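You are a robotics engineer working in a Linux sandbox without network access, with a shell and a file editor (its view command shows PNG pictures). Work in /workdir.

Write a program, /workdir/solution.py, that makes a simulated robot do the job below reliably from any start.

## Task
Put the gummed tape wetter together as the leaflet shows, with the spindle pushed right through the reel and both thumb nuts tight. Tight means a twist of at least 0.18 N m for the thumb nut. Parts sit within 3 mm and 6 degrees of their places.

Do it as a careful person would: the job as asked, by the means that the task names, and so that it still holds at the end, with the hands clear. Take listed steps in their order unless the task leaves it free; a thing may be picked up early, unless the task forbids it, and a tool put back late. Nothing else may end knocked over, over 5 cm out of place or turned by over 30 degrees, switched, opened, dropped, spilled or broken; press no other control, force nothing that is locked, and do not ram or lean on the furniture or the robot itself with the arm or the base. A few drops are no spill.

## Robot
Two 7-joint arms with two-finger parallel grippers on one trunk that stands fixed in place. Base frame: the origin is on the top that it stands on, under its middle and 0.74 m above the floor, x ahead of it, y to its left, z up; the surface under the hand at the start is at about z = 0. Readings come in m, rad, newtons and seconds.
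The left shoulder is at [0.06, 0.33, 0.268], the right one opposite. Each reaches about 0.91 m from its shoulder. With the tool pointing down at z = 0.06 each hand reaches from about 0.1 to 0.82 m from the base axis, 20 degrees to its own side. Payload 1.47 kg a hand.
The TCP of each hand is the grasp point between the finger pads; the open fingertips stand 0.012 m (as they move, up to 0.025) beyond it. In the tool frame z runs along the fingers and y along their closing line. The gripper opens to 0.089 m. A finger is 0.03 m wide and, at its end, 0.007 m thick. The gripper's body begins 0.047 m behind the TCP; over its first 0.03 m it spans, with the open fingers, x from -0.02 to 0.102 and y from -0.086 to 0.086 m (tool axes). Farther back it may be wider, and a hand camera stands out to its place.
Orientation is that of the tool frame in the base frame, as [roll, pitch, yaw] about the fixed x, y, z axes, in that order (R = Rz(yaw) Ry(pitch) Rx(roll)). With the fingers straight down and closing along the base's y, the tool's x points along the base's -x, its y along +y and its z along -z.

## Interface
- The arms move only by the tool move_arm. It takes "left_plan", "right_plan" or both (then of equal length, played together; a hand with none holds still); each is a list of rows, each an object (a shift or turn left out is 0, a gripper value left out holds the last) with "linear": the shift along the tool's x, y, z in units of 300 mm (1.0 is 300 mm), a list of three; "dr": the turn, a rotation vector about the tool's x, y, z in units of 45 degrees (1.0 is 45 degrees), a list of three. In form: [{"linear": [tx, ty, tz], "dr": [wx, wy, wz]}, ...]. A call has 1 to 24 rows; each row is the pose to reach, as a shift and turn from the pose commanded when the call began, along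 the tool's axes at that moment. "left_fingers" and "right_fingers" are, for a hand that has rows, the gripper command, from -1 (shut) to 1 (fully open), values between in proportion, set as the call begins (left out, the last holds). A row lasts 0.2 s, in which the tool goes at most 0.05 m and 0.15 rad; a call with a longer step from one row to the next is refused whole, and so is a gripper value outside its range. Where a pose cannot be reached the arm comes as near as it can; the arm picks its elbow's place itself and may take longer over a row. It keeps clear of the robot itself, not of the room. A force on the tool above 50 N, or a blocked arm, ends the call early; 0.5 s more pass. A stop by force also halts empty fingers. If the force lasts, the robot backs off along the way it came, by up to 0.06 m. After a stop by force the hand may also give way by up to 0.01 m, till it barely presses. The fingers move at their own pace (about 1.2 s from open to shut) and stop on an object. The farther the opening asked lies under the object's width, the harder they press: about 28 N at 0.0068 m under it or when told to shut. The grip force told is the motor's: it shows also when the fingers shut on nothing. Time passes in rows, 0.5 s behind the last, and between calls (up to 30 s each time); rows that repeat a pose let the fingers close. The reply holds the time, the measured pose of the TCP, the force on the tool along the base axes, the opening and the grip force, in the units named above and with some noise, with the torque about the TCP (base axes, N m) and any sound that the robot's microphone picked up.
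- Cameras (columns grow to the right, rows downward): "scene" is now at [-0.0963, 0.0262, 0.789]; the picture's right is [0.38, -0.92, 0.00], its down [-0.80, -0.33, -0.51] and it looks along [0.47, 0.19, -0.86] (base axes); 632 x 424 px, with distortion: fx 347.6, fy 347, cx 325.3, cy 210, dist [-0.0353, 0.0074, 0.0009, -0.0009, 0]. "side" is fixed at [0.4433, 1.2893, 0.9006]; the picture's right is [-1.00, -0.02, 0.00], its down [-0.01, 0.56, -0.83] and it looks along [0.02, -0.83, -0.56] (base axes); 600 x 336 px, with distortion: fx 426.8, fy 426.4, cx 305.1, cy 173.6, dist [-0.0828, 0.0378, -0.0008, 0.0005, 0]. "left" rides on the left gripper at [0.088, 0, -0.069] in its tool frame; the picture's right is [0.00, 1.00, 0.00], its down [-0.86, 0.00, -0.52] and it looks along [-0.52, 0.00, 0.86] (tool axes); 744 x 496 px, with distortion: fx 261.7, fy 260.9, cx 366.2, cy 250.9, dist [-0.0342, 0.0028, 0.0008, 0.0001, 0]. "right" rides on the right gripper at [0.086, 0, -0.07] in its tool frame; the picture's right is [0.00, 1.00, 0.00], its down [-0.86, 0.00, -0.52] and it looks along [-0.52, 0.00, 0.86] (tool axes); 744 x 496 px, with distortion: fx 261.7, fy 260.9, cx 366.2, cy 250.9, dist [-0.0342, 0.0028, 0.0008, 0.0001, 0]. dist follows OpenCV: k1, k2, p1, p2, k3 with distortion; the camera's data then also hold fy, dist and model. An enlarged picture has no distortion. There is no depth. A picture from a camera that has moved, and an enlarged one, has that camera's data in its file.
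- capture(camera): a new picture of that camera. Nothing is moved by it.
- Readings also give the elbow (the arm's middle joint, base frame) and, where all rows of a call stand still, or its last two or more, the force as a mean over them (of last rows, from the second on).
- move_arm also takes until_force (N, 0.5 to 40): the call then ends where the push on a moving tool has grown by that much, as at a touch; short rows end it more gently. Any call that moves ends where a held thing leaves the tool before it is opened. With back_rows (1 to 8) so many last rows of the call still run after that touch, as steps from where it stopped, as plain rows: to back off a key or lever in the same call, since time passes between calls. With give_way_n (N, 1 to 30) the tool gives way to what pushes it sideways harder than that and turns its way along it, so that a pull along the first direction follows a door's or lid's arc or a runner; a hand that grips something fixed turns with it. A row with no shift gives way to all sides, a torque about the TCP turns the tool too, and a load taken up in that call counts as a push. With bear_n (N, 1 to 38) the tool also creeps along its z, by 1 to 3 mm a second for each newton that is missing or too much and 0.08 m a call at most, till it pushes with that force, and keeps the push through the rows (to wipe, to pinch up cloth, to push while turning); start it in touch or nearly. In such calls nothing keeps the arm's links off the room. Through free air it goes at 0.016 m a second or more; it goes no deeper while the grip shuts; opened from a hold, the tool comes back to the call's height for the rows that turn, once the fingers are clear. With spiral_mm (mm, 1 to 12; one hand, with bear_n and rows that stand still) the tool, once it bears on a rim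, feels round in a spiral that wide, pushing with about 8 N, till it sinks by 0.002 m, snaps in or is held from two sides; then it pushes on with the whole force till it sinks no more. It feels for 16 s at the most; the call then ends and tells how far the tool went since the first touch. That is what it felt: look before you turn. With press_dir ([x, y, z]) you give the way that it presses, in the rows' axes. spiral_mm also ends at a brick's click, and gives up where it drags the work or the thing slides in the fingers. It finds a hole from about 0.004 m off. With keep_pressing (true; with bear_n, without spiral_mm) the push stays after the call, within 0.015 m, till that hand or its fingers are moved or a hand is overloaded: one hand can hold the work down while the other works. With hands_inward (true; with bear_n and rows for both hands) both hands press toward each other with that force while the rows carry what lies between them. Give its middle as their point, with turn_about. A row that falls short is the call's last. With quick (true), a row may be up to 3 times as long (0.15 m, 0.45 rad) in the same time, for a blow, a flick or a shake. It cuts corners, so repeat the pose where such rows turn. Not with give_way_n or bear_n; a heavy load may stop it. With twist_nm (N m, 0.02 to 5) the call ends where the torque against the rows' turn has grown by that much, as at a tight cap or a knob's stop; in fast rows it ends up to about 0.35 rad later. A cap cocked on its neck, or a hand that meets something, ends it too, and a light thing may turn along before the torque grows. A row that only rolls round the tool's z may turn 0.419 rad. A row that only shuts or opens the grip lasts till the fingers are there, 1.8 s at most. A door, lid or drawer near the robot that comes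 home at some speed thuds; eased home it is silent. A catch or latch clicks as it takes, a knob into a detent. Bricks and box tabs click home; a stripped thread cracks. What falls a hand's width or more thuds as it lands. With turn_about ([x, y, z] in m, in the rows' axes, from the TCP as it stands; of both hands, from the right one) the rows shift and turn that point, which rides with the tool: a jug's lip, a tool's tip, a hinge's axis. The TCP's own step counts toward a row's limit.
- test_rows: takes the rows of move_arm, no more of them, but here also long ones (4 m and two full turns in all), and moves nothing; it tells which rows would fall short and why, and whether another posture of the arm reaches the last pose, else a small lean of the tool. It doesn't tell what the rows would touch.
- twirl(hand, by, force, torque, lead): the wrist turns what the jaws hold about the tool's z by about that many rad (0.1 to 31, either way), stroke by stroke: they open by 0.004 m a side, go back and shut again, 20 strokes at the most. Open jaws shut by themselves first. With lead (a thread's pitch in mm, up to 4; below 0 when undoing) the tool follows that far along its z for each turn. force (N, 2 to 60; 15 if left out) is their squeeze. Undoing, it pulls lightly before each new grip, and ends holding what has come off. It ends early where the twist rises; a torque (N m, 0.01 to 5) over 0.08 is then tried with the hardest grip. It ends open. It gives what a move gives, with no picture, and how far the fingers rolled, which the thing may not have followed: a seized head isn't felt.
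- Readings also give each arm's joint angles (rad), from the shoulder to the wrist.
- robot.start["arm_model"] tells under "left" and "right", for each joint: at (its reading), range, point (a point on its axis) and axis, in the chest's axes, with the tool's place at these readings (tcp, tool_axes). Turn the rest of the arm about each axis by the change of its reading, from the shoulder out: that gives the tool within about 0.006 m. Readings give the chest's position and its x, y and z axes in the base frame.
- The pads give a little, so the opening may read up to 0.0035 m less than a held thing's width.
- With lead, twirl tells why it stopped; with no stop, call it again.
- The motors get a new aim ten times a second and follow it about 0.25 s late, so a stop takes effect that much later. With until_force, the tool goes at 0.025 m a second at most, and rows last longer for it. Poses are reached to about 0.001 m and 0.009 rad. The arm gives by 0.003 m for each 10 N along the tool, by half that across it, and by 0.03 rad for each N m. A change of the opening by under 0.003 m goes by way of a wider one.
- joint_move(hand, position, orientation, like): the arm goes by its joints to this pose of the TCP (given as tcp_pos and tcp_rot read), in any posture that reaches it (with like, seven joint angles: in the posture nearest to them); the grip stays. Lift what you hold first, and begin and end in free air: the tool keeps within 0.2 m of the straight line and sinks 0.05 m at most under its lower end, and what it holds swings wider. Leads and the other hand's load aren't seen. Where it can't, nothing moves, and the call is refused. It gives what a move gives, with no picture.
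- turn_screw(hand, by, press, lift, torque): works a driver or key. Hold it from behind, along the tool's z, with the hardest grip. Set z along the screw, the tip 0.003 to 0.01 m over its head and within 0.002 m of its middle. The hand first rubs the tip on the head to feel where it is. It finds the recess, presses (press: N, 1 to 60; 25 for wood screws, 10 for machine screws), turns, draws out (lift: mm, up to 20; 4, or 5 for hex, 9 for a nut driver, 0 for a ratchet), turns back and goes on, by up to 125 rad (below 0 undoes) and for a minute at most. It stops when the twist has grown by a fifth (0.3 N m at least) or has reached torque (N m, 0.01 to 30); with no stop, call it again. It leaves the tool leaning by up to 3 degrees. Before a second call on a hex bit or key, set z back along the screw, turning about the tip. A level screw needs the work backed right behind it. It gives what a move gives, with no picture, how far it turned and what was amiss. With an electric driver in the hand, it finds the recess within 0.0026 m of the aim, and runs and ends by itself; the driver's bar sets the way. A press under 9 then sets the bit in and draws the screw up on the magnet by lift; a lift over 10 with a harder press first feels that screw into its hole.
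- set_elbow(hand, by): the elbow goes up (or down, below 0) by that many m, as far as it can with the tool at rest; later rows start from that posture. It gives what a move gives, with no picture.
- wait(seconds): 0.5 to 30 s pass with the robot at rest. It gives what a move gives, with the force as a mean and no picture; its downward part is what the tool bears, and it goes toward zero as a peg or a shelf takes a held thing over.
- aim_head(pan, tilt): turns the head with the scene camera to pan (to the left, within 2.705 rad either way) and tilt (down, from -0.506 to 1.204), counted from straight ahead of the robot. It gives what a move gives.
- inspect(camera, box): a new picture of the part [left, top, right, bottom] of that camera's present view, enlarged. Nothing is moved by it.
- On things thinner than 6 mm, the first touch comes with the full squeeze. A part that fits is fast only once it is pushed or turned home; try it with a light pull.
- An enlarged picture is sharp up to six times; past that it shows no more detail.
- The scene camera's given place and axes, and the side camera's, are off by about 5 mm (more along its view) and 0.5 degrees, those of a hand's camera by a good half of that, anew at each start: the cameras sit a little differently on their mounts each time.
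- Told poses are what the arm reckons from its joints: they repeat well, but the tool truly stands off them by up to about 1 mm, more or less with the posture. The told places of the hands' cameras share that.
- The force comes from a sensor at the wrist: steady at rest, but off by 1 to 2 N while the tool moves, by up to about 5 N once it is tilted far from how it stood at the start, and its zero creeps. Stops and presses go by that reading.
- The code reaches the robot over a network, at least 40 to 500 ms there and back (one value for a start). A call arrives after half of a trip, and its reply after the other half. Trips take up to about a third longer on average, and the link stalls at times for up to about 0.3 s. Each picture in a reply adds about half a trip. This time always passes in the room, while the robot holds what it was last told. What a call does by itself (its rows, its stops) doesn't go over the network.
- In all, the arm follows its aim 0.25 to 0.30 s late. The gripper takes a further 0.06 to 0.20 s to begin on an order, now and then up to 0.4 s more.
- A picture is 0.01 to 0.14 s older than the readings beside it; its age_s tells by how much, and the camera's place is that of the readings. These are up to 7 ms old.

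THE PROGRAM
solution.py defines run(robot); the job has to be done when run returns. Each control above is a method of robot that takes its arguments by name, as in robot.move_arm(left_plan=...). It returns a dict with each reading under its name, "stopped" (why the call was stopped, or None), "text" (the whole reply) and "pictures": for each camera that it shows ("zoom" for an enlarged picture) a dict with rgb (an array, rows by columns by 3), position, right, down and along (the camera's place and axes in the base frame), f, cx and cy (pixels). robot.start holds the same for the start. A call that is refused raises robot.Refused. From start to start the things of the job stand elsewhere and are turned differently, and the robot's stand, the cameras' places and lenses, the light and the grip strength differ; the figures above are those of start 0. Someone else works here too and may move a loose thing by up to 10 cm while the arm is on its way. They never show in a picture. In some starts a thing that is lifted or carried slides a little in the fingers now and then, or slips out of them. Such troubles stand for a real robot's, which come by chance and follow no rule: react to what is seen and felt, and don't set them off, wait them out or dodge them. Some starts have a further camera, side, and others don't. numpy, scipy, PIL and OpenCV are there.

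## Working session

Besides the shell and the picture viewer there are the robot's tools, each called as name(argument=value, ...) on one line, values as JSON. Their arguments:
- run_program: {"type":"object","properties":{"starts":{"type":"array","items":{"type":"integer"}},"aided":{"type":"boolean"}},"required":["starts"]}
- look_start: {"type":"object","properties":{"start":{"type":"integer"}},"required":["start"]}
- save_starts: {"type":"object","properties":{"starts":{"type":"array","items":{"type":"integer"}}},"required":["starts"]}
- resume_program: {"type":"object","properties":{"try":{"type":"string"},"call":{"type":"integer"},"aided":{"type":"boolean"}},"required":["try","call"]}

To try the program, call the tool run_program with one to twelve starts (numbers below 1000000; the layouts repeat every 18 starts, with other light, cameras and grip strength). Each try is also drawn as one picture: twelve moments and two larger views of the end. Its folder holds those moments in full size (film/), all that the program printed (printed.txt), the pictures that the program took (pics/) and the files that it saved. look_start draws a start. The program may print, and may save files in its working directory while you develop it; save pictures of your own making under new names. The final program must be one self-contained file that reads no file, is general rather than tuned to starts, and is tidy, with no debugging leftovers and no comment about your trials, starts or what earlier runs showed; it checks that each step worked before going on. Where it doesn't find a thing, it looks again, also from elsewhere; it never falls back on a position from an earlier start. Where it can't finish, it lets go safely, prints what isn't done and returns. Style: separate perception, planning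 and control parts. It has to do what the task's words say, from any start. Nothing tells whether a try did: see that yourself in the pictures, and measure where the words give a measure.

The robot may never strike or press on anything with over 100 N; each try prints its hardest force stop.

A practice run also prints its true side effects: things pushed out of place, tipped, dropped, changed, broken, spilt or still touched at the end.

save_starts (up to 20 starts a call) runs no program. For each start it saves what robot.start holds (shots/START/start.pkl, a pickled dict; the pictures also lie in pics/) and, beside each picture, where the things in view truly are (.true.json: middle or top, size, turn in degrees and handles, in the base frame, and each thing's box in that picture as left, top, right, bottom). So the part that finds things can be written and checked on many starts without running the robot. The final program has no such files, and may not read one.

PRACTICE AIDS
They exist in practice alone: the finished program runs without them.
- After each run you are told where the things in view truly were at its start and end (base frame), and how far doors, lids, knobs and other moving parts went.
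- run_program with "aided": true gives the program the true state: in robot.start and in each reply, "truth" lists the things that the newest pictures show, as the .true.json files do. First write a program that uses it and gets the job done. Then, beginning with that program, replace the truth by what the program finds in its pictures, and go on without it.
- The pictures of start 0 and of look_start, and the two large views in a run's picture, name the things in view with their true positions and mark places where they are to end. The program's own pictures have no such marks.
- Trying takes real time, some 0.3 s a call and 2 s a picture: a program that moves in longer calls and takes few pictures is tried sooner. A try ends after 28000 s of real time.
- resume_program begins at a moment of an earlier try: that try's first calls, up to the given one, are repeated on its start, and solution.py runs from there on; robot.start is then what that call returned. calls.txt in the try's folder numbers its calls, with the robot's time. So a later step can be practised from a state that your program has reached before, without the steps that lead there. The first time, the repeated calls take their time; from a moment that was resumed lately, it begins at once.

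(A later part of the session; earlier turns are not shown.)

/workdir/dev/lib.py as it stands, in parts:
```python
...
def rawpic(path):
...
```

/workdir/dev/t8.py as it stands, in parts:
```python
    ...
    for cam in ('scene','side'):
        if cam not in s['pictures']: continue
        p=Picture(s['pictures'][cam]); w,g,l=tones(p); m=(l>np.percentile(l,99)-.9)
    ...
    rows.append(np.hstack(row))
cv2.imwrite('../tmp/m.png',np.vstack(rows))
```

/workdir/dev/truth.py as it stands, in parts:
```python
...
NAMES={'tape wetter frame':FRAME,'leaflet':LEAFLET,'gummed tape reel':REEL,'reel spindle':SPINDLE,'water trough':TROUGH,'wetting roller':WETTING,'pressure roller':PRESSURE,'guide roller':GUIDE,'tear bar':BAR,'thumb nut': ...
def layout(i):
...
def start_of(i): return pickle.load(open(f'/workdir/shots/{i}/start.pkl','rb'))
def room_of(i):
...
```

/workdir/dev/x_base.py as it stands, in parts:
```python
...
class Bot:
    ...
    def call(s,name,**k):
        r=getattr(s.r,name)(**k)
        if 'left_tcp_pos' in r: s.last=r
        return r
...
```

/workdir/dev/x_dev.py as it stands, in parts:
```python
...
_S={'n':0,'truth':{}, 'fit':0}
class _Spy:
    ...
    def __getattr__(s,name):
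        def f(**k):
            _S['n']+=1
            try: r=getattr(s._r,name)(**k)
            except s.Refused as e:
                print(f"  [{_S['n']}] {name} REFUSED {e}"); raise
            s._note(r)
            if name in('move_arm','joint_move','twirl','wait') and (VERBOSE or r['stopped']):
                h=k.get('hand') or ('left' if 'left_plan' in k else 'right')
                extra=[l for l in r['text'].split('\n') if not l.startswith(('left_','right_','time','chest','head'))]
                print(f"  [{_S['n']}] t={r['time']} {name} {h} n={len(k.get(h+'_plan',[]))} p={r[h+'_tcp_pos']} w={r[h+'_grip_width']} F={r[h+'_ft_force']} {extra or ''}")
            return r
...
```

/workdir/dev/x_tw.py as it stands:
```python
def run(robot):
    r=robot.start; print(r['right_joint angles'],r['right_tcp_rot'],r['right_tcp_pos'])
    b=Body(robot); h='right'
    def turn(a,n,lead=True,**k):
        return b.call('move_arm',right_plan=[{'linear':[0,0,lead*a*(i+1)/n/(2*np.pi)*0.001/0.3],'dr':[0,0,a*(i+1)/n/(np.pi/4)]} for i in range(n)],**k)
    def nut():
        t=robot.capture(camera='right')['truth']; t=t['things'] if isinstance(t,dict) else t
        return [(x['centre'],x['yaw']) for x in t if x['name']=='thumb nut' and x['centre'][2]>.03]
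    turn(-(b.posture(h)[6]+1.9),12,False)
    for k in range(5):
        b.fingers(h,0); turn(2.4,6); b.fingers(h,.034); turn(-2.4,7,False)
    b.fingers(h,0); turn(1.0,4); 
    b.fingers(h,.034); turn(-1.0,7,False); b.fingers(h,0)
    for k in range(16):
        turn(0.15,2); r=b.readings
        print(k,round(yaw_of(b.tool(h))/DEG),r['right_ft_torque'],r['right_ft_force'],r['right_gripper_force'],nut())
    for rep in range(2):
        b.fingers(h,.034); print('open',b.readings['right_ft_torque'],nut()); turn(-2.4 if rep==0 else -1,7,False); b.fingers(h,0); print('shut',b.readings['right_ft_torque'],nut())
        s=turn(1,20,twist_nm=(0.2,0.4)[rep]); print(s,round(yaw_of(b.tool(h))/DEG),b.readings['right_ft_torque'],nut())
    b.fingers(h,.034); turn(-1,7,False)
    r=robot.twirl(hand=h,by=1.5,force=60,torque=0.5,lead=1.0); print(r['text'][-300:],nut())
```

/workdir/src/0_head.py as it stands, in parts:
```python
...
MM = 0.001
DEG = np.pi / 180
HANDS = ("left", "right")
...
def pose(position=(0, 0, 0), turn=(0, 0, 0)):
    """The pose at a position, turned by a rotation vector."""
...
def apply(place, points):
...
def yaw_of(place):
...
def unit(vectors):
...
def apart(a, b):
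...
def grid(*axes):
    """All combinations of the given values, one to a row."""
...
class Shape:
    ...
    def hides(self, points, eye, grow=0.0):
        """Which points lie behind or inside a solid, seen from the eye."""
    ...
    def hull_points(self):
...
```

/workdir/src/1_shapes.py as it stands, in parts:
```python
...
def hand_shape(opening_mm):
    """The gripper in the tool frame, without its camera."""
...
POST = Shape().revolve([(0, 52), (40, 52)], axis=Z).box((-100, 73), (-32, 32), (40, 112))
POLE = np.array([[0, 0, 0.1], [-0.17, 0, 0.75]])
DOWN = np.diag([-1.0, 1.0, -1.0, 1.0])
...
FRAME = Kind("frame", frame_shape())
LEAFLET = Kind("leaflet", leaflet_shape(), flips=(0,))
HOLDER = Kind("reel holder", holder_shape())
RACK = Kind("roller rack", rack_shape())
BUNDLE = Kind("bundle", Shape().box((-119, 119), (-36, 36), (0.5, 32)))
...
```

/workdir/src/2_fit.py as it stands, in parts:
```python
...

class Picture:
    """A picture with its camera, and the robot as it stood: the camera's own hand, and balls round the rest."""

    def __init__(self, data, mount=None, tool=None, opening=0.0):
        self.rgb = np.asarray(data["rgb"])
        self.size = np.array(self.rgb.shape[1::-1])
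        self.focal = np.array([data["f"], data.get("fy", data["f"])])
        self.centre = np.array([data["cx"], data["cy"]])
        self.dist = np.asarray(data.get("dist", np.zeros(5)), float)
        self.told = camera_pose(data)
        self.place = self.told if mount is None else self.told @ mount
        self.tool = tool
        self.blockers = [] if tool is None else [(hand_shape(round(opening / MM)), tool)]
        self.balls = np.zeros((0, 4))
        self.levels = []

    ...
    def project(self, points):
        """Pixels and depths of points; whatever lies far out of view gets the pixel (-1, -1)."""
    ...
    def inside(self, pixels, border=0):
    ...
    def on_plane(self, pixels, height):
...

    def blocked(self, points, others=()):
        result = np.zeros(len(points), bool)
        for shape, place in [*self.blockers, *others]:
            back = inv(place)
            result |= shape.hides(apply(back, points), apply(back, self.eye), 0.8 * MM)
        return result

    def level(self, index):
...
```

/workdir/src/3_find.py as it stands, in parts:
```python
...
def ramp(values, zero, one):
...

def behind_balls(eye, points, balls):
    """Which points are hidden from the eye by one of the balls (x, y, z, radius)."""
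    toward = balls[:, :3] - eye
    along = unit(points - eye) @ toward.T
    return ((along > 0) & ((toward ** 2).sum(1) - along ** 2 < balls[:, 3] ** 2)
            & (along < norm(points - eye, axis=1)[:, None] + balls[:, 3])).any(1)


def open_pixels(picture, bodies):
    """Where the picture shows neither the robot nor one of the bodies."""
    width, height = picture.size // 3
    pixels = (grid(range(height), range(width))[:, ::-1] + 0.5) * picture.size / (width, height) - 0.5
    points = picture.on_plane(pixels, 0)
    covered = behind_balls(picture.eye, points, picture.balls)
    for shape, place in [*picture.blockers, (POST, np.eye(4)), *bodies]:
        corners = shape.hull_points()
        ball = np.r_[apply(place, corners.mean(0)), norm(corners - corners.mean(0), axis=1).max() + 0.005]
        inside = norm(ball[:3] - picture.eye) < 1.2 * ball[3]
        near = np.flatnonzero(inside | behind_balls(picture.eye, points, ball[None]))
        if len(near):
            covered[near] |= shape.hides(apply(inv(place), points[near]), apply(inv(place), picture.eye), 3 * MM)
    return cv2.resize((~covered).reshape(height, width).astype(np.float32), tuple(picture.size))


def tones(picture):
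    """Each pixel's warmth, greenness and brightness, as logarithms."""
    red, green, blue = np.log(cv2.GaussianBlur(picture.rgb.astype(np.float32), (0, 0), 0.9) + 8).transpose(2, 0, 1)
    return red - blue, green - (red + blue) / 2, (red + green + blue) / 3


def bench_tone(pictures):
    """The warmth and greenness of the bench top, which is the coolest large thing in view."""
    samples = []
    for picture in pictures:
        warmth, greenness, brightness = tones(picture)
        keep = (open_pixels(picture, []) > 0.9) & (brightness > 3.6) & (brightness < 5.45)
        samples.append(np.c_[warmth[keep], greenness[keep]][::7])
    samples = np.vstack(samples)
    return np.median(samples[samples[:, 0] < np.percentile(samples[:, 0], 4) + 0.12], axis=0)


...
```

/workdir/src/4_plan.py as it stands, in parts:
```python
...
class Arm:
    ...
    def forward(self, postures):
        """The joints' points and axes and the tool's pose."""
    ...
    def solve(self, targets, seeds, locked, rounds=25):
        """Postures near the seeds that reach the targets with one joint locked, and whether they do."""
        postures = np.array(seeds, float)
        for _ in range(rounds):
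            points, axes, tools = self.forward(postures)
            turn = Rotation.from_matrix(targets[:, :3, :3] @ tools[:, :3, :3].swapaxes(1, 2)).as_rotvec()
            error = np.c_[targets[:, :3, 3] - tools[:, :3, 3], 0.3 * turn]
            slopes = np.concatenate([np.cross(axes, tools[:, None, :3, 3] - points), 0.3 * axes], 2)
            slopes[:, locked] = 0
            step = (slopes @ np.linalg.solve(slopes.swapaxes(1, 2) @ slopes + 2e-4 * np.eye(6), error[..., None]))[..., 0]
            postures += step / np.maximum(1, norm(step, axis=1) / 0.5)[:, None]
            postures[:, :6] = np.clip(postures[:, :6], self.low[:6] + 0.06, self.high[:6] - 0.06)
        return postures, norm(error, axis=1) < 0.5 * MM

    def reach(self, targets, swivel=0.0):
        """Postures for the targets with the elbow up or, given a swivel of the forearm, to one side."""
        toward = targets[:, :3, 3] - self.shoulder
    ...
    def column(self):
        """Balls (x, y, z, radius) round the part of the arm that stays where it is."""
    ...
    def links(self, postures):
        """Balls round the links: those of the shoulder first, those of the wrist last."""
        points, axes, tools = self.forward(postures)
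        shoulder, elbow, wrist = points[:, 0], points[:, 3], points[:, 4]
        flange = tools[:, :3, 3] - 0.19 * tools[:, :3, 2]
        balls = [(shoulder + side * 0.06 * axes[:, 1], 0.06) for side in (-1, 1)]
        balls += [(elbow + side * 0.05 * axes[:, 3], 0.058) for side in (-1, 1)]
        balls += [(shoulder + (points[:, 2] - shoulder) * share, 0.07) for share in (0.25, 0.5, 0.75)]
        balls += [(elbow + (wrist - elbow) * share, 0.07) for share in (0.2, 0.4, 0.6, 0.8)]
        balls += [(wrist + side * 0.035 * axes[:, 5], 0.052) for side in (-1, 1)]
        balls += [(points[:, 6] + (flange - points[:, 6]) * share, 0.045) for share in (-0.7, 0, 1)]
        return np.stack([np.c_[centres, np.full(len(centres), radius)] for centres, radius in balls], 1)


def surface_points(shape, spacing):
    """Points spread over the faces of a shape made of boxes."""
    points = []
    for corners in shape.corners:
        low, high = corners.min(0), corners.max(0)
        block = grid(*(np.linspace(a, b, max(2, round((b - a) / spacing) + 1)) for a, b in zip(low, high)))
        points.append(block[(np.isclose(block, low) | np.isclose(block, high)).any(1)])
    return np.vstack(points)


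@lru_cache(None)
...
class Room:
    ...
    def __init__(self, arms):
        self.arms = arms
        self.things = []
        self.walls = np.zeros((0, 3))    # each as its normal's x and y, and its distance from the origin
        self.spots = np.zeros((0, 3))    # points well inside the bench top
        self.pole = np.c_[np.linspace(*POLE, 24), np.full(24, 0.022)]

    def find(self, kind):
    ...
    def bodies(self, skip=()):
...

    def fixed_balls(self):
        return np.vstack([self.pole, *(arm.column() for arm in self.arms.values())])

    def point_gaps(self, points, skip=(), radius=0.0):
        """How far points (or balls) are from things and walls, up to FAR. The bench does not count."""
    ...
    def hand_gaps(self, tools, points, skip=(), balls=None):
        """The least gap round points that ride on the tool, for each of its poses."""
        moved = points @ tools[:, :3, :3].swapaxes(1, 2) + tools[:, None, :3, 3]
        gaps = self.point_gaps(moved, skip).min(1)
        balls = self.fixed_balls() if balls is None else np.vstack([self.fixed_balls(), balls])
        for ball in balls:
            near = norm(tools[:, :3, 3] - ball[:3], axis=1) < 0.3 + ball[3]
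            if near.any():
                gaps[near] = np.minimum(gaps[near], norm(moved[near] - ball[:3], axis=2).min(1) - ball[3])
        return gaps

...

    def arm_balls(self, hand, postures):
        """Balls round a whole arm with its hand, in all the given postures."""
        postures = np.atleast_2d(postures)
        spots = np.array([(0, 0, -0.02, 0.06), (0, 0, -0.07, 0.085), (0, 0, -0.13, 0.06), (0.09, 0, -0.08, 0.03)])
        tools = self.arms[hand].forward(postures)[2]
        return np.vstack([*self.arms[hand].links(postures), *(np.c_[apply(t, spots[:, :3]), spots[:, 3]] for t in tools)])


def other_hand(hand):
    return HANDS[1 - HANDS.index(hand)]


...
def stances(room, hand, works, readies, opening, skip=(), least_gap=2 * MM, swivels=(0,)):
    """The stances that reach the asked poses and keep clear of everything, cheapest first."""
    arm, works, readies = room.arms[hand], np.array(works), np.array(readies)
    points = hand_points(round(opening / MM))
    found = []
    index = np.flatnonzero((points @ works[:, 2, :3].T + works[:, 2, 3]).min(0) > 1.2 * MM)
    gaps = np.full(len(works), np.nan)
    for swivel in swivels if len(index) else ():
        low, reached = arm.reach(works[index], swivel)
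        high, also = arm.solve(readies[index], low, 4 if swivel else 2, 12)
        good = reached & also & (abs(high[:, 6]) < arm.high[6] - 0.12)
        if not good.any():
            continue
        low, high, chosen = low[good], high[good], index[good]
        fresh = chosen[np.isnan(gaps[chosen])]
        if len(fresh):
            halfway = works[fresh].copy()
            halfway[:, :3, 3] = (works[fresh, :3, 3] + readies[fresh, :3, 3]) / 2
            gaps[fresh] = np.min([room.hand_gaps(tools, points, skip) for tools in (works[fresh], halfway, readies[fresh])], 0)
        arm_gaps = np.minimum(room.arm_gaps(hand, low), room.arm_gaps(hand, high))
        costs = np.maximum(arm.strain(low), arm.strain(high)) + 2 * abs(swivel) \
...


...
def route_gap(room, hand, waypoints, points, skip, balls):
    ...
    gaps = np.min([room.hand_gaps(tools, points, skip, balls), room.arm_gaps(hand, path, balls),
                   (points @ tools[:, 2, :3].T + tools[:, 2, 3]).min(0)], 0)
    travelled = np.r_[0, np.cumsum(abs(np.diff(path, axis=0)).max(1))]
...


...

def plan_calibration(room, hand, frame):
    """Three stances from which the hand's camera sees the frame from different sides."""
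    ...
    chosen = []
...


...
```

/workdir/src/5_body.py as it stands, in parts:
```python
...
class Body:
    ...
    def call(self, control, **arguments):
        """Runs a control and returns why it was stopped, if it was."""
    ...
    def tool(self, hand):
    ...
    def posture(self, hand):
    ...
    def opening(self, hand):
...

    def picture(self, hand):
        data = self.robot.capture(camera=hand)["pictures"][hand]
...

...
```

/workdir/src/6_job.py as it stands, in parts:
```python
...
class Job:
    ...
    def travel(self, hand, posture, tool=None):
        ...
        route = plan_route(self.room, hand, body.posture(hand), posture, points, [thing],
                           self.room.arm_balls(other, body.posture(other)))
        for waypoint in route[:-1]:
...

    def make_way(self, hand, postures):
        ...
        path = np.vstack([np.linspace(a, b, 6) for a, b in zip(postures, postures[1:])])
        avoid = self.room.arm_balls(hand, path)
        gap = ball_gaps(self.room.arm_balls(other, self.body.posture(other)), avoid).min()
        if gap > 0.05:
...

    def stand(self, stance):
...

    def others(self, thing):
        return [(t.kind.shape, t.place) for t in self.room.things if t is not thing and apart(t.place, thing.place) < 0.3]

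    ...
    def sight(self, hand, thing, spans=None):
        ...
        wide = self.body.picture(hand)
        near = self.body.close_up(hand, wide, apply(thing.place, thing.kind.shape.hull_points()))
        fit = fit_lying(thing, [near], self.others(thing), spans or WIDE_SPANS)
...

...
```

View /workdir/start0/pics/000_scene.png

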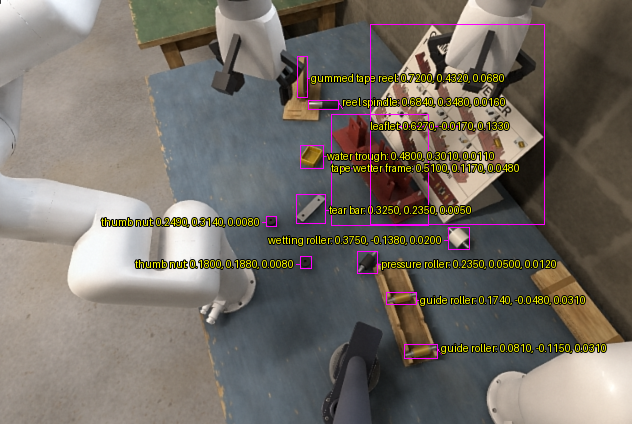

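View /workdir/start0/pics/000_side.png

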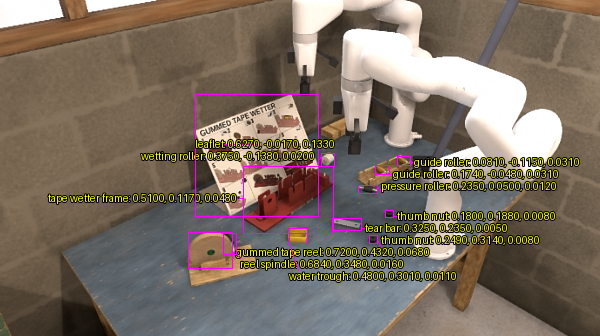

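```bash
cd /workdir/dev; cat > t9.py <<'E'
from truth import *
ims=[]
for i in range(18):
    room=room_of(i); im=np.full((330,400,3),255,np.uint8)
    def px(p): p=np.atleast_2d(p); return np.c_[200-p[:,1]*220,250-p[:,0]*220].astype(np.int32)
    for t in room.things:
        c=px(apply(t.place,t.kind.shape.hull_points())); col={FRAME:(0,0,200),LEAFLET:(200,200,200),HOLDER:(80,160,200),RACK:(80,160,200),BUNDLE:(0,200,0)}.get(t.kind)
        if col: cv2.fillConvexPoly(im,cv2.convexHull(c),col)
    for t in room.things:
        c=px(apply(t.place,t.kind.shape.hull_points()))
        if t.kind.width: cv2.fillConvexPoly(im,cv2.convexHull(c),(0,0,0))
    for h in HANDS: cv2.circle(im,tuple(px(room.arms[h].shoulder)[0].tolist()),12,(255,0,0),1)
    cv2.circle(im,(200,250),11,(255,0,0),1)
    cv2.putText(im,f"{i} n={len(room.things)}",(4,14),0,.5,(0,0,0)); cv2.rectangle(im,(0,0),(399,329),(0,0,0))
    ims.append(im)
    s=start_of(i)
    print(i,len(room.things),[k.name for k in NAMES.values() if not room.find(k)],s['left_tcp_pos'],s['right_tcp_pos'],'side' in s['pictures'], [t['name'] for t in layout(i) if t['name'] not in NAMES])
ims+= [ims[0]*0]*2
cv2.imwrite('../tmp/m.png',np.vstack([np.hstack(ims[i:i+5]) for i in range(0,20,5)]))
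E
python t9.py
```

```text
0 13 ['roller rack', 'bundle'] [0.3329, 0.3218, 0.3613] [0.4623, -0.0193, 0.3726] True []
1 14 ['bundle'] [0.3912, 0.4354, 0.3262] [0.3899, 0.0348, 0.3181] True []
2 14 ['bundle'] [0.396, 0.2399, 0.3294] [0.385, -0.0732, 0.3218] True []
3 14 ['bundle'] [0.3192, -0.0257, 0.3806] [0.3895, -0.5091, 0.3037] True []
4 14 ['bundle'] [0.3839, -0.0772, 0.2993] [0.4122, -0.5158, 0.3621] True []
5 14 ['bundle'] [0.3917, -0.0211, 0.3756] [0.4318, -0.4736, 0.3006] True []
6 14 ['bundle'] [0.4621, -0.0266, 0.3046] [0.3596, -0.5302, 0.3447] True []
7 13 ['roller rack', 'bundle'] [0.3792, 0.5167, 0.2982] [0.4629, 0.0028, 0.3563] True []
8 14 ['bundle'] [0.4627, -0.0133, 0.285] [0.4302, -0.4549, 0.3704] True []
9 13 ['roller rack', 'bundle'] [0.4055, 0.4338, 0.3603] [0.4623, -0.0214, 0.313] True []
10 14 ['bundle'] [0.4318, 0.4235, 0.2744] [0.39, -0.0335, 0.3339] True []
11 14 ['bundle'] [0.384, -0.077, 0.3343] [0.387, -0.5392, 0.3619] True []
12 13 ['roller rack', 'bundle'] [0.3275, 0.2152, 0.3665] [0.5347, -0.0226, 0.274] True []
13 14 ['bundle'] [0.4002, 0.4064, 0.2755] [0.3184, 0.0342, 0.3771] True []
14 14 ['bundle'] [0.4124, 0.5006, 0.3584] [0.4625, -0.0262, 0.2955] True []
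15 14 ['bundle'] [0.4129, 0.5235, 0.2986] [0.3916, 0.0, 0.3809] True []
16 14 ['bundle'] [0.3784, 0.2664, 0.3569] [0.4962, -0.0399, 0.3441] True []
17 14 ['bundle'] [0.3769, 0.1066, 0.2916] [0.3488, -0.1788, 0.3552] True []
```

View /workdir/tmp/m.png

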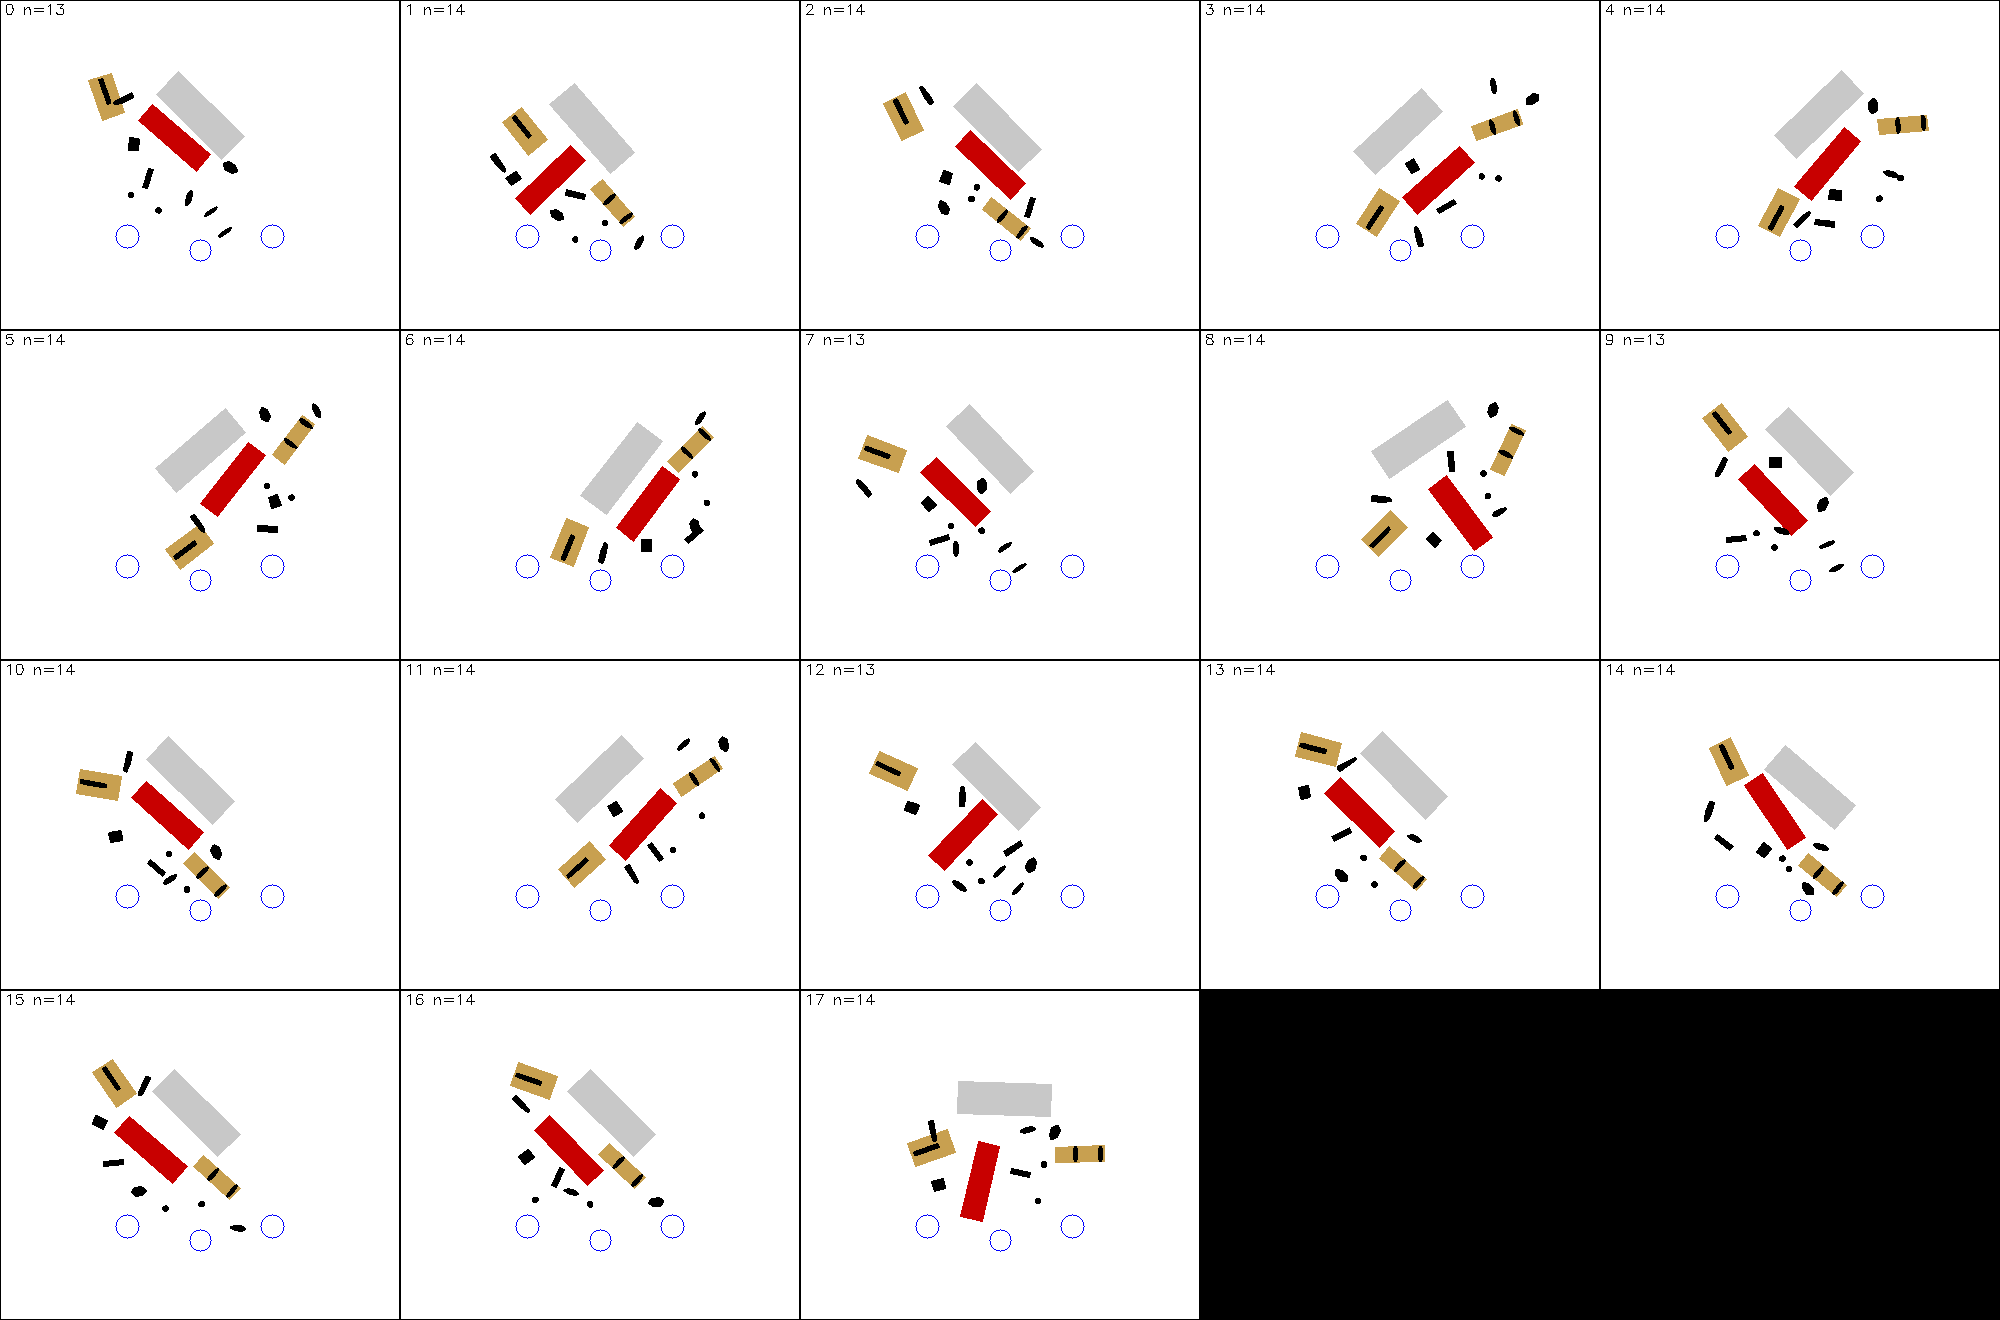

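```bash
cd /workdir/dev; cat > t10.py <<'E'
from truth import *
s=start_of(0); room=room_of(0)
for h in HANDS:
    a=room.arms[h]; P,A,T=a.forward(np.array([[0,0,0,1.57,0,1.57,0.]]))
    print(h,a.low,a.high); print(np.c_[P[0],A[0]]); print(T[0])
E
python t10.py; cat t8.py | head -50
```

```text
left [-3.054 -2.025 -3.054 -0.052 -3.054 -1.658 -3.054] [3.054 2.059 3.054 3.159 3.054 3.107 3.054]
[[ 0.06   0.33   0.268  0.     0.    -1.   ]
 [ 0.06   0.33   0.268 -0.     1.     0.   ]
 [ 0.06   0.33   0.561  0.     0.    -1.   ]
 [ 0.112  0.33   0.561 -0.     1.     0.   ]
 [ 0.455  0.33   0.639 -1.     0.    -0.001]
 [ 0.455  0.33   0.639  0.     1.     0.   ]
 [ 0.531  0.33   0.542 -0.002 -0.     1.   ]]
[[ 1.     0.     0.002  0.531]
 [ 0.    -1.     0.     0.33 ]
 [ 0.002 -0.    -1.     0.392]
 [ 0.     0.     0.     1.   ]]
right [-3.054 -2.025 -3.054 -0.052 -3.054 -1.658 -3.054] [3.054 2.059 3.054 3.159 3.054 3.107 3.054]
[[ 0.06  -0.33   0.268  0.     0.     1.   ]
 [ 0.06  -0.33   0.268  0.     1.     0.   ]
 [ 0.06  -0.33   0.561 -0.     0.     1.   ]
 [ 0.112 -0.33   0.561  0.     1.     0.   ]
 [ 0.455 -0.33   0.639  1.    -0.     0.001]
 [ 0.455 -0.33   0.639  0.     1.     0.   ]
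 [ 0.531 -0.33   0.542  0.001  0.    -1.   ]]
[[ 1.    -0.     0.001  0.531]
 [-0.    -1.     0.    -0.33 ]
 [ 0.001 -0.    -1.     0.392]
 [ 0.     0.     0.     1.   ]]
from truth import *
def frames(arm,q):
    P,A,T=[x[0] for x in arm.forward(q[None])]
    def fr(o,y,z):
        z=unit(z-y*(z@y)); M=pose(o); M[:3,:3]=np.c_[np.cross(y,z),y,z]; return M
    return {'upper':fr(P[0],A[1],P[2]-P[0]),'elbow':fr(P[3],A[3],P[2]-P[0]),'fore':fr(P[3],A[3],A[4]*np.sign(A[4]@(P[4]-P[3]))),'fore2':fr(P[4],A[5],A[4]*np.sign(A[4]@(P[4]-P[3]))),'wrist':fr(P[4],A[5],T[:3,2])}
ax=np.arange(-.2,.2,.008); G=grid(ax,ax,ax)
off={'upper':.1,'elbow':0,'fore':.08,'fore2':-.05,'wrist':.04}
acc={(h,k):np.zeros((2,len(G))) for h in HANDS for k in off}
for i in range(18):
    room=room_of(i); s=start_of(i)
    for cam in ('scene','side'):
        if cam not in s['pictures']: continue
        p=Picture(s['pictures'][cam]); w,g,l=tones(p); m=(l>np.percentile(l,99)-.9)
        w0=np.median(w[l>np.percentile(l,95)]); white=(m&(abs(w-w0)<.13)&(abs(g-np.median(g[l>np.percentile(l,95)]))<.04)).astype(np.float32)
        for h in HANDS:
            for k,M in frames(room.arms[h],np.array(s[h+'_joint angles'])).items():
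                u=p.project(apply(M,G+(0,0,off[k])))[0]; ins=p.inside(u,1)
                acc[h,k]+=[sample(white,u)*ins,ins]
rows=[]
for h in HANDS:
  for axis in (0,1):
    row=[]
    for k in off:
        a=acc[h,k]; v=(a[0]/(a[1]+1)).reshape(50,50,50); im=np.clip((v.max(axis).T[::-1]-.55)/.4,0,1)
        im=cv2.cvtColor(cv2.resize((im*255).astype(np.uint8),(300,300)),cv2.COLOR_GRAY2BGR)
        for t in np.arange(-.2,.31,.05):
            cv2.line(im,(int((t+.204)*750),0),(int((t+.204)*750),300),(0,0,255) if abs(t)<1e-6 else (0,110,0)); y=int(300-(t-off[k]+.204)*750); cv2.line(im,(0,y),(300,y),(0,0,255) if abs(t)<1e-6 else (0,110,0))
        cv2.putText(im,f"{h} {k} {'yx'[axis]}z",(4,14),0,.5,(0,255,255)); row.append(im)
    rows.append(np.hstack(row))
cv2.imwrite('../tmp/m.png',np.vstack(rows))
```

```bash
cd /workdir; python - <<'E'
p='src/4_plan.py'; s=open(p).read()
a=s.index("        points, axes, tools = self.forward(postures)\n        shoulder, elbow, wrist")
b=s.index("        return np.stack([np.c_[centres")
s=s[:a]+'''        points, axes, tools = self.forward(postures)
        shoulder, elbow, wrist = points[:, 0], points[:, 3], points[:, 4]
        upward, inward = unit(points[:, 2] - shoulder), -np.sign(self.shoulder[1]) * axes[:, 1]
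        backward = axes[:, 4] * np.sign(self.axes[4] @ (self.points[3] - self.points[4]))
        flange = tools[:, :3, 3] - 0.19 * tools[:, :3, 2]
        balls = [(shoulder + up * upward + aside * inward, 0.062)
                 for up, aside in ((0, 0), (0, 0.06), (0.07, 0.06), (0.14, 0.045), (0.2, 0.01))]
        balls += [(elbow + side * 0.04 * axes[:, 3], 0.06) for side in (-1, 1)]
        balls += [(wrist + back * backward, 0.058) for back in (0.31, 0.25, 0.19, 0.13)]
        balls += [(wrist + back * backward + side * 0.033 * axes[:, 5], 0.052) for back in (0.07, 0) for side in (-1, 1)]
        balls += [(points[:, 6] + (flange - points[:, 6]) * share, 0.045) for share in (-0.7, 0, 1)]
'''+s[b:]
open(p,'w').write(s)
E
cd dev; cat > t7.py <<'E'
from truth import *
row=[]
for i,f in ((15,'000_scene'),(0,'000_side'),(8,'000_scene'),(3,'000_side'),(17,'000_side'),(7,'000_scene')):
    room=room_of(i); s=start_of(i); p=Picture(rawpic(f'/workdir/shots/{i}/pics/{f}')); im=p.rgb[:,:,::-1].copy()
    p.balls=np.vstack([room.fixed_balls()]+[room.arm_balls(h,np.array(s[h+'_joint angles'])) for h in HANDS])
    m=np.zeros(im.shape[:2],np.uint8)
    for b in p.balls:
        d=unit(b[:3]-p.eye); a=unit(np.cross(d,Z)); c=np.cross(d,a); t=np.linspace(0,6.283,30)
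        u=p.project(b[:3]+b[3]*(np.outer(np.cos(t),a)+np.outer(np.sin(t),c)))[0]
        if (u!=-1).all(): cv2.fillPoly(m,[u.astype(np.int32)],1)
    cv2.drawContours(im,cv2.findContours(m,cv2.RETR_LIST,cv2.CHAIN_APPROX_NONE)[0],-1,(0,255,0))
    row.append(cv2.resize(im,(625,420)))
cv2.imwrite('../tmp/m.png',np.vstack([np.hstack(row[:3]),np.hstack(row[3:])]))
E
python t7.py
```

```text
(no output)
```

View /workdir/tmp/m.png

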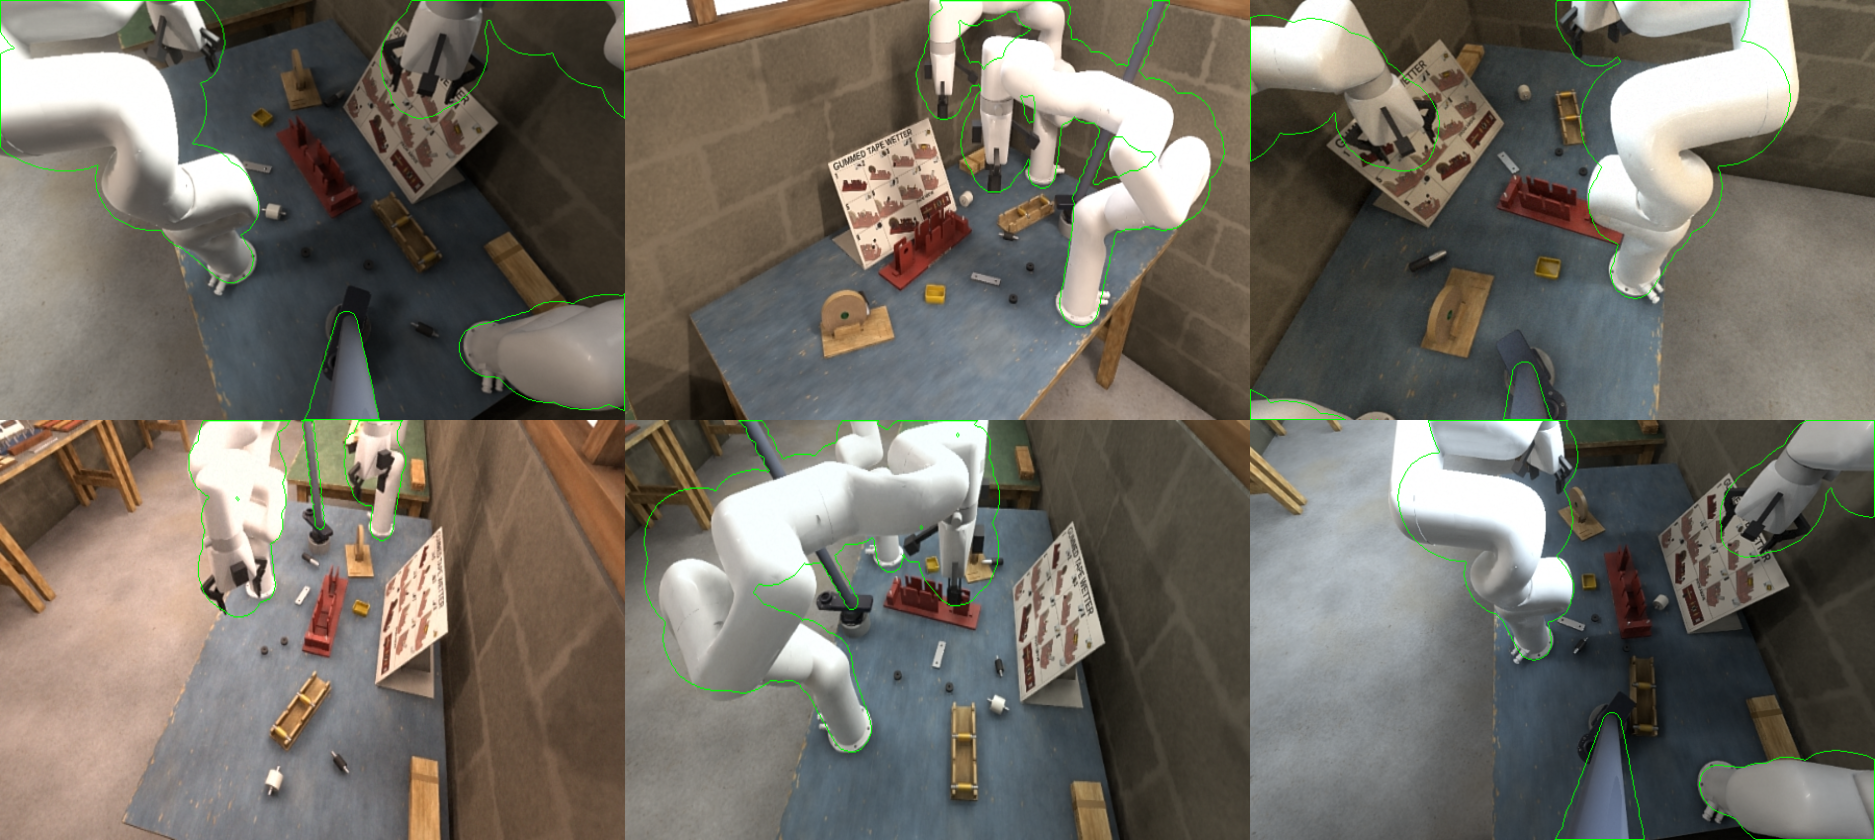

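```bash
cd /workdir; python - <<'E'
def sub(p,a,b,n=1):
    s=open(p).read(); assert s.count(a)>=1,(p,a); open(p,'w').write(s.replace(a,b) if n==0 else s.replace(a,b,n))
sub('src/1_shapes.py','POLE = np.array([[0, 0, 0.1], [-0.17, 0, 0.75]])','POLE = np.linspace((0, 0, 0.1, 0.022), (-0.17, 0, 0.75, 0.022), 24)    # as balls: x, y, z, radius')
# picture
sub('src/2_fit.py','''class Picture:
    """A picture with its camera, and the robot as it stood: the camera's own hand, and balls round the rest."""

    def __init__(self, data, mount=None, tool=None, opening=0.0):
        self.rgb''','''def behind_balls(eye, points, balls):
    """Which points are hidden from the eye by one of the balls (x, y, z, radius)."""
    toward = balls[:, :3] - eye
    along = unit(points - eye) @ toward.T
    return ((along > 0) & ((toward ** 2).sum(1) - along ** 2 < balls[:, 3] ** 2)
            & (along < norm(points - eye, axis=1)[:, None] + balls[:, 3])).any(1)


def behind_bodies(eye, points, bodies, grow=0.8 * MM):
    """Which points are hidden from the eye by one of the bodies (shape, pose)."""
    hidden = np.zeros(len(points), bool)
    for shape, place in bodies:
        corners = shape.hull_points()
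        ball = np.r_[apply(place, corners.mean(0)), norm(corners - corners.mean(0), axis=1).max() + 2 * grow]
        near = np.flatnonzero((norm(ball[:3] - eye) < 1.2 * ball[3]) | behind_balls(eye, points, ball[None]))
        if len(near):
            hidden[near] |= shape.hides(apply(inv(place), points[near]), apply(inv(place), eye), grow)
    return hidden


class Picture:
    """A picture with its camera, and the robot as it stood: the camera's own hand, and balls round the rest."""

    def __init__(self, data, camera, balls, tool=None, opening=0.0):
        self.camera, self.balls, self.tool = camera, balls, tool
        self.rgb''')
sub('src/2_fit.py','''        self.place = self.told if mount is None else self.told @ mount
        self.tool = tool
        self.blockers = [] if tool is None else [(hand_shape(round(opening / MM)), tool)]
        self.balls = np.zeros((0, 4))
''','''        self.place = self.told
        self.blockers = [(POST, np.eye(4))] + ([] if tool is None else [(hand_shape(round(opening / MM)), tool)])
''')
sub('src/2_fit.py','''    def blocked(self, points, others=()):
        result = np.zeros(len(points), bool)
        for shape, place in [*self.blockers, *others]:
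            back = inv(place)
            result |= shape.hides(apply(back, points), apply(back, self.eye), 0.8 * MM)
        return result
''','''    def blocked(self, points, others=(), grow=0.8 * MM):
        return behind_balls(self.eye, points, self.balls) | behind_bodies(self.eye, points, [*self.blockers, *others], grow)
''')
s=open('src/3_find.py').read()
a=s.index('def behind_balls'); b=s.index('def tones')
s=s[:a]+'''def coarse_rays(picture):
    """Where every third pixel looks at the bench, and the size of that coarser picture."""
    width, height = picture.size // 3
    pixels = (grid(range(height), range(width))[:, ::-1] + 0.5) * picture.size / (width, height) - 0.5
    return picture.on_plane(pixels, 0), (height, width)


def open_pixels(picture):
    """Where the picture does not show the robot."""
    points, size = coarse_rays(picture)
    return cv2.resize((~picture.blocked(points, grow=3 * MM)).reshape(size).astype(np.float32), tuple(picture.size))


'''+s[b:]
s=s.replace('open_pixels(picture, [])','open_pixels(picture)')
open('src/3_find.py','w').write(s)
# arm / room
sub('src/4_plan.py','''        return np.stack([np.c_[centres, np.full(len(centres), radius)] for centres, radius in balls], 1)
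''','''        return np.stack([np.c_[centres, np.full(len(centres), radius)] for centres, radius in balls], 1)

    def balls(self, postures):
        """Balls round the whole arm with its hand, in all the given postures."""
        postures = np.atleast_2d(postures)
        hand = np.array([(0, 0, -0.02, 0.06), (0, 0, -0.07, 0.085), (0, 0, -0.13, 0.06), (0.09, 0, -0.08, 0.03)])
        tools = self.forward(postures)[2]
        return np.vstack([*self.links(postures), *(np.c_[apply(tool, hand[:, :3]), hand[:, 3]] for tool in tools)])


def fixed_balls(arms):
    return np.vstack([POLE, *(arm.column() for arm in arms.values())])
''')
s=open('src/4_plan.py').read()
a=s.index('\n    def arm_balls'); b=s.index('\n\ndef other_hand'); s=s[:a]+s[b:]
s=s.replace('''        self.pole = np.c_[np.linspace(*POLE, 24), np.full(24, 0.022)]
''','''        self.floor = 0.0                 # how high unknown things may stand
''').replace('''    def fixed_balls(self):
        return np.vstack([self.pole, *(arm.column() for arm in self.arms.values())])

''','').replace('self.fixed_balls()','fixed_balls(self.arms)').replace('self.pole','POLE')
s=s.replace('.min(0) > 1.2 * MM)','.min(0) > room.floor + 1.2 * MM)').replace("(points @ tools[:, 2, :3].T + tools[:, 2, 3]).min(0)], 0)","(points @ tools[:, 2, :3].T + tools[:, 2, 3]).min(0) - room.floor], 0)")
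s=s.replace('''def plan_calibration(''','''def coverage(room, picture, cells, tool=None, balls=None):
    """How well a hand's picture shows each point, or would from another pose of the tool (0 to 1)."""
    move, balls = (np.eye(4), picture.balls) if tool is None else (tool @ inv(picture.tool), balls)
    eye, moved = apply(move, picture.eye), apply(inv(move), cells)
    quality = ramp(norm(cells - eye, axis=1), 0.66, 0.5) * ramp(unit(eye - cells)[:, 2], 0.5, 0.72)
    quality *= picture.inside(picture.project(moved)[0], 25)
    seen = np.flatnonzero(quality)
    quality[seen] *= ~(behind_balls(eye, cells[seen], balls)
                       | behind_bodies(eye, cells[seen], [(shape, move @ place) for shape, place in picture.blockers[1:]]
                                       + [picture.blockers[0], *room.bodies()], 4 * MM))
    return quality


def plan_views(room, hand, picture, cells, height):
    """Stances from which the hand's camera might look over the bench, each with how well it shows the cells."""
    arm = room.arms[hand]
    spots = grid(np.arange(-100, 101, 25) * DEG, (0.24, 0.36, 0.48), np.arange(0, 360, 45) * DEG)
    tools = np.array([pose((*arm.shoulder[:2], 0), Z * bearing) @ pose((reach, 0, height), Z * turn) @ DOWN
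                      for bearing, reach, turn in spots])
    return [(stance, coverage(room, picture, cells, stance.work,
                              np.vstack([fixed_balls(room.arms), arm.links(stance.posture[None])[0, :-3]])))
            for stance in stances(room, hand, tools, tools, 0.089, least_gap=0.03) if stance.cost < 6]


def plan_calibration(''')
open('src/4_plan.py','w').write(s)
s=open('src/5_body.py').read()
a=s.index('    def picture(self, hand)')
s=s[:a]+'''    def balls(self, hand):
        return self.arms[hand].balls(self.posture(hand))

    def hand_picture(self, hand, data):
        own = self.arms[hand].links(self.posture(hand)[None])[0, :-3]
        balls = np.vstack([fixed_balls(self.arms), own, self.balls(other_hand(hand))])
        picture = Picture(data, hand, balls, self.tool(hand), self.opening(hand))
        picture.place = picture.told @ self.mounts[hand]
        return picture

    def picture(self, hand):
        return self.hand_picture(hand, self.robot.capture(camera=hand)["pictures"][hand])

    def close_up(self, wide, points):
        """An enlarged picture round some points, found in a wide picture that was just taken."""
        pixels = np.clip(wide.project(points)[0], 0, wide.size)
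        half = np.clip(max(np.ptp(pixels, axis=0) / wide.size) * 0.62, 1 / 11, 0.5) * wide.size
        middle = np.clip((pixels.min(0) + pixels.max(0)) / 2, half, wide.size - half)
        box = np.r_[middle - half, middle + half].astype(int).tolist()
        return self.hand_picture(wide.camera, self.robot.inspect(camera=wide.camera, box=box)["pictures"]["zoom"])

    def head_picture(self, pan, tilt):
        self.call("aim_head", pan=pan, tilt=tilt)
        balls = np.vstack([fixed_balls(self.arms), *map(self.balls, HANDS)])
        return Picture(self.robot.capture(camera="scene")["pictures"]["scene"], "scene", balls)
'''
open('src/5_body.py','w').write(s)
s=open('src/6_job.py').read()
s=s.replace('self.room.arm_balls(other, body.posture(other))','body.balls(other)').replace('self.room.arm_balls(other, self.body.posture(other))','self.body.balls(other)').replace('self.room.arm_balls(hand, path)','self.body.arms[hand].balls(path)').replace('close_up(hand, wide','close_up(wide')
s=s.replace('''    def others(self, thing):''','''    def look_over(self, cells, height):
        """Takes pictures with the hands' cameras till each of the cells has been seen well twice."""
        pictures = [self.body.picture(hand) for hand in HANDS]
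        views = [view for picture in pictures for view in plan_views(self.room, picture.camera, picture, cells, height)]
        wanted = 2 - sum(coverage(self.room, picture, cells) for picture in pictures)

        def gain(view):
            stance, shown = view
            novelty = min(1, min(apart(stance.work, picture.tool) for picture in pictures) / 0.15)
            return novelty * shown @ np.maximum(wanted, 0) ** 1.5 / len(cells) / (1 + 0.04 * stance.cost)

        while views and gain(max(views, key=gain)) > 0.012:
            stance, _ = views.pop(np.argmax([gain(view) for view in views]))
            with suppress(Setback):
                self.stand(stance)
                pictures.append(self.body.picture(stance.hand))
                wanted -= coverage(self.room, pictures[-1], cells)
        return pictures

    def find_bench(self):
        room = self.room
        bench, half = find_bench([self.body.head_picture(pan, 1.1) for pan in (-1.5, -0.5, 0.5, 1.5)])
        room.walls = np.array([(*bench[:2, axis], bench[:2, axis] @ bench[:2, 3] + half[axis] + gap)
                               for axis, gap in ((0, 0.12), (1, 0.01))])
        room.spots = apply(bench, grid(*(np.arange(0.06 - h, h - 0.05, 0.02) for h in half), [0]))
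        room.bench = bench, half

    def others(self, thing):''')
open('src/6_job.py','w').write(s)
E
cat > dev/x_survey.py <<'E'
import pickle
def _collect(s):
    room=s.room; t=_time.process_time()
    s.find_bench(); room.floor=0.27
    bench,half=room.bench
    cells=apply(bench,grid(*(np.arange(.02-h,h,.04) for h in half),[0.01]))
    cells=cells[(np.min([norm(cells[:,:2]-a.shoulder[:2],axis=1) for a in room.arms.values()],0)<.85)&(cells[:,0]>-.1)]
    pics=s.look_over(cells,.31)
    cov=sum(coverage(room,p,cells) for p in pics)
    print(len(pics),[p.camera[0] for p in pics],'cover',(cov>.5).mean().round(2),(cov>1.5).mean().round(2),'bench',half*2,round(yaw_of(bench)/DEG))
    pickle.dump(dict(pics=[vars(p)|{'blockers':None,'levels':[]} for p in pics],bench=room.bench,truth=list(_S['truth'].values())),open('survey.pkl','wb'))
Job.run=_collect
E
sed -i "s/if not l.startswith(('left_','right_','time','chest','head'))\]/if not l.startswith(('left_','right_','time','chest','head')) and 'joints allow' not in l]/" dev/x_dev.py
./build.sh 1 0 dev/x_survey.py
```

```text
1459 solution.py
```

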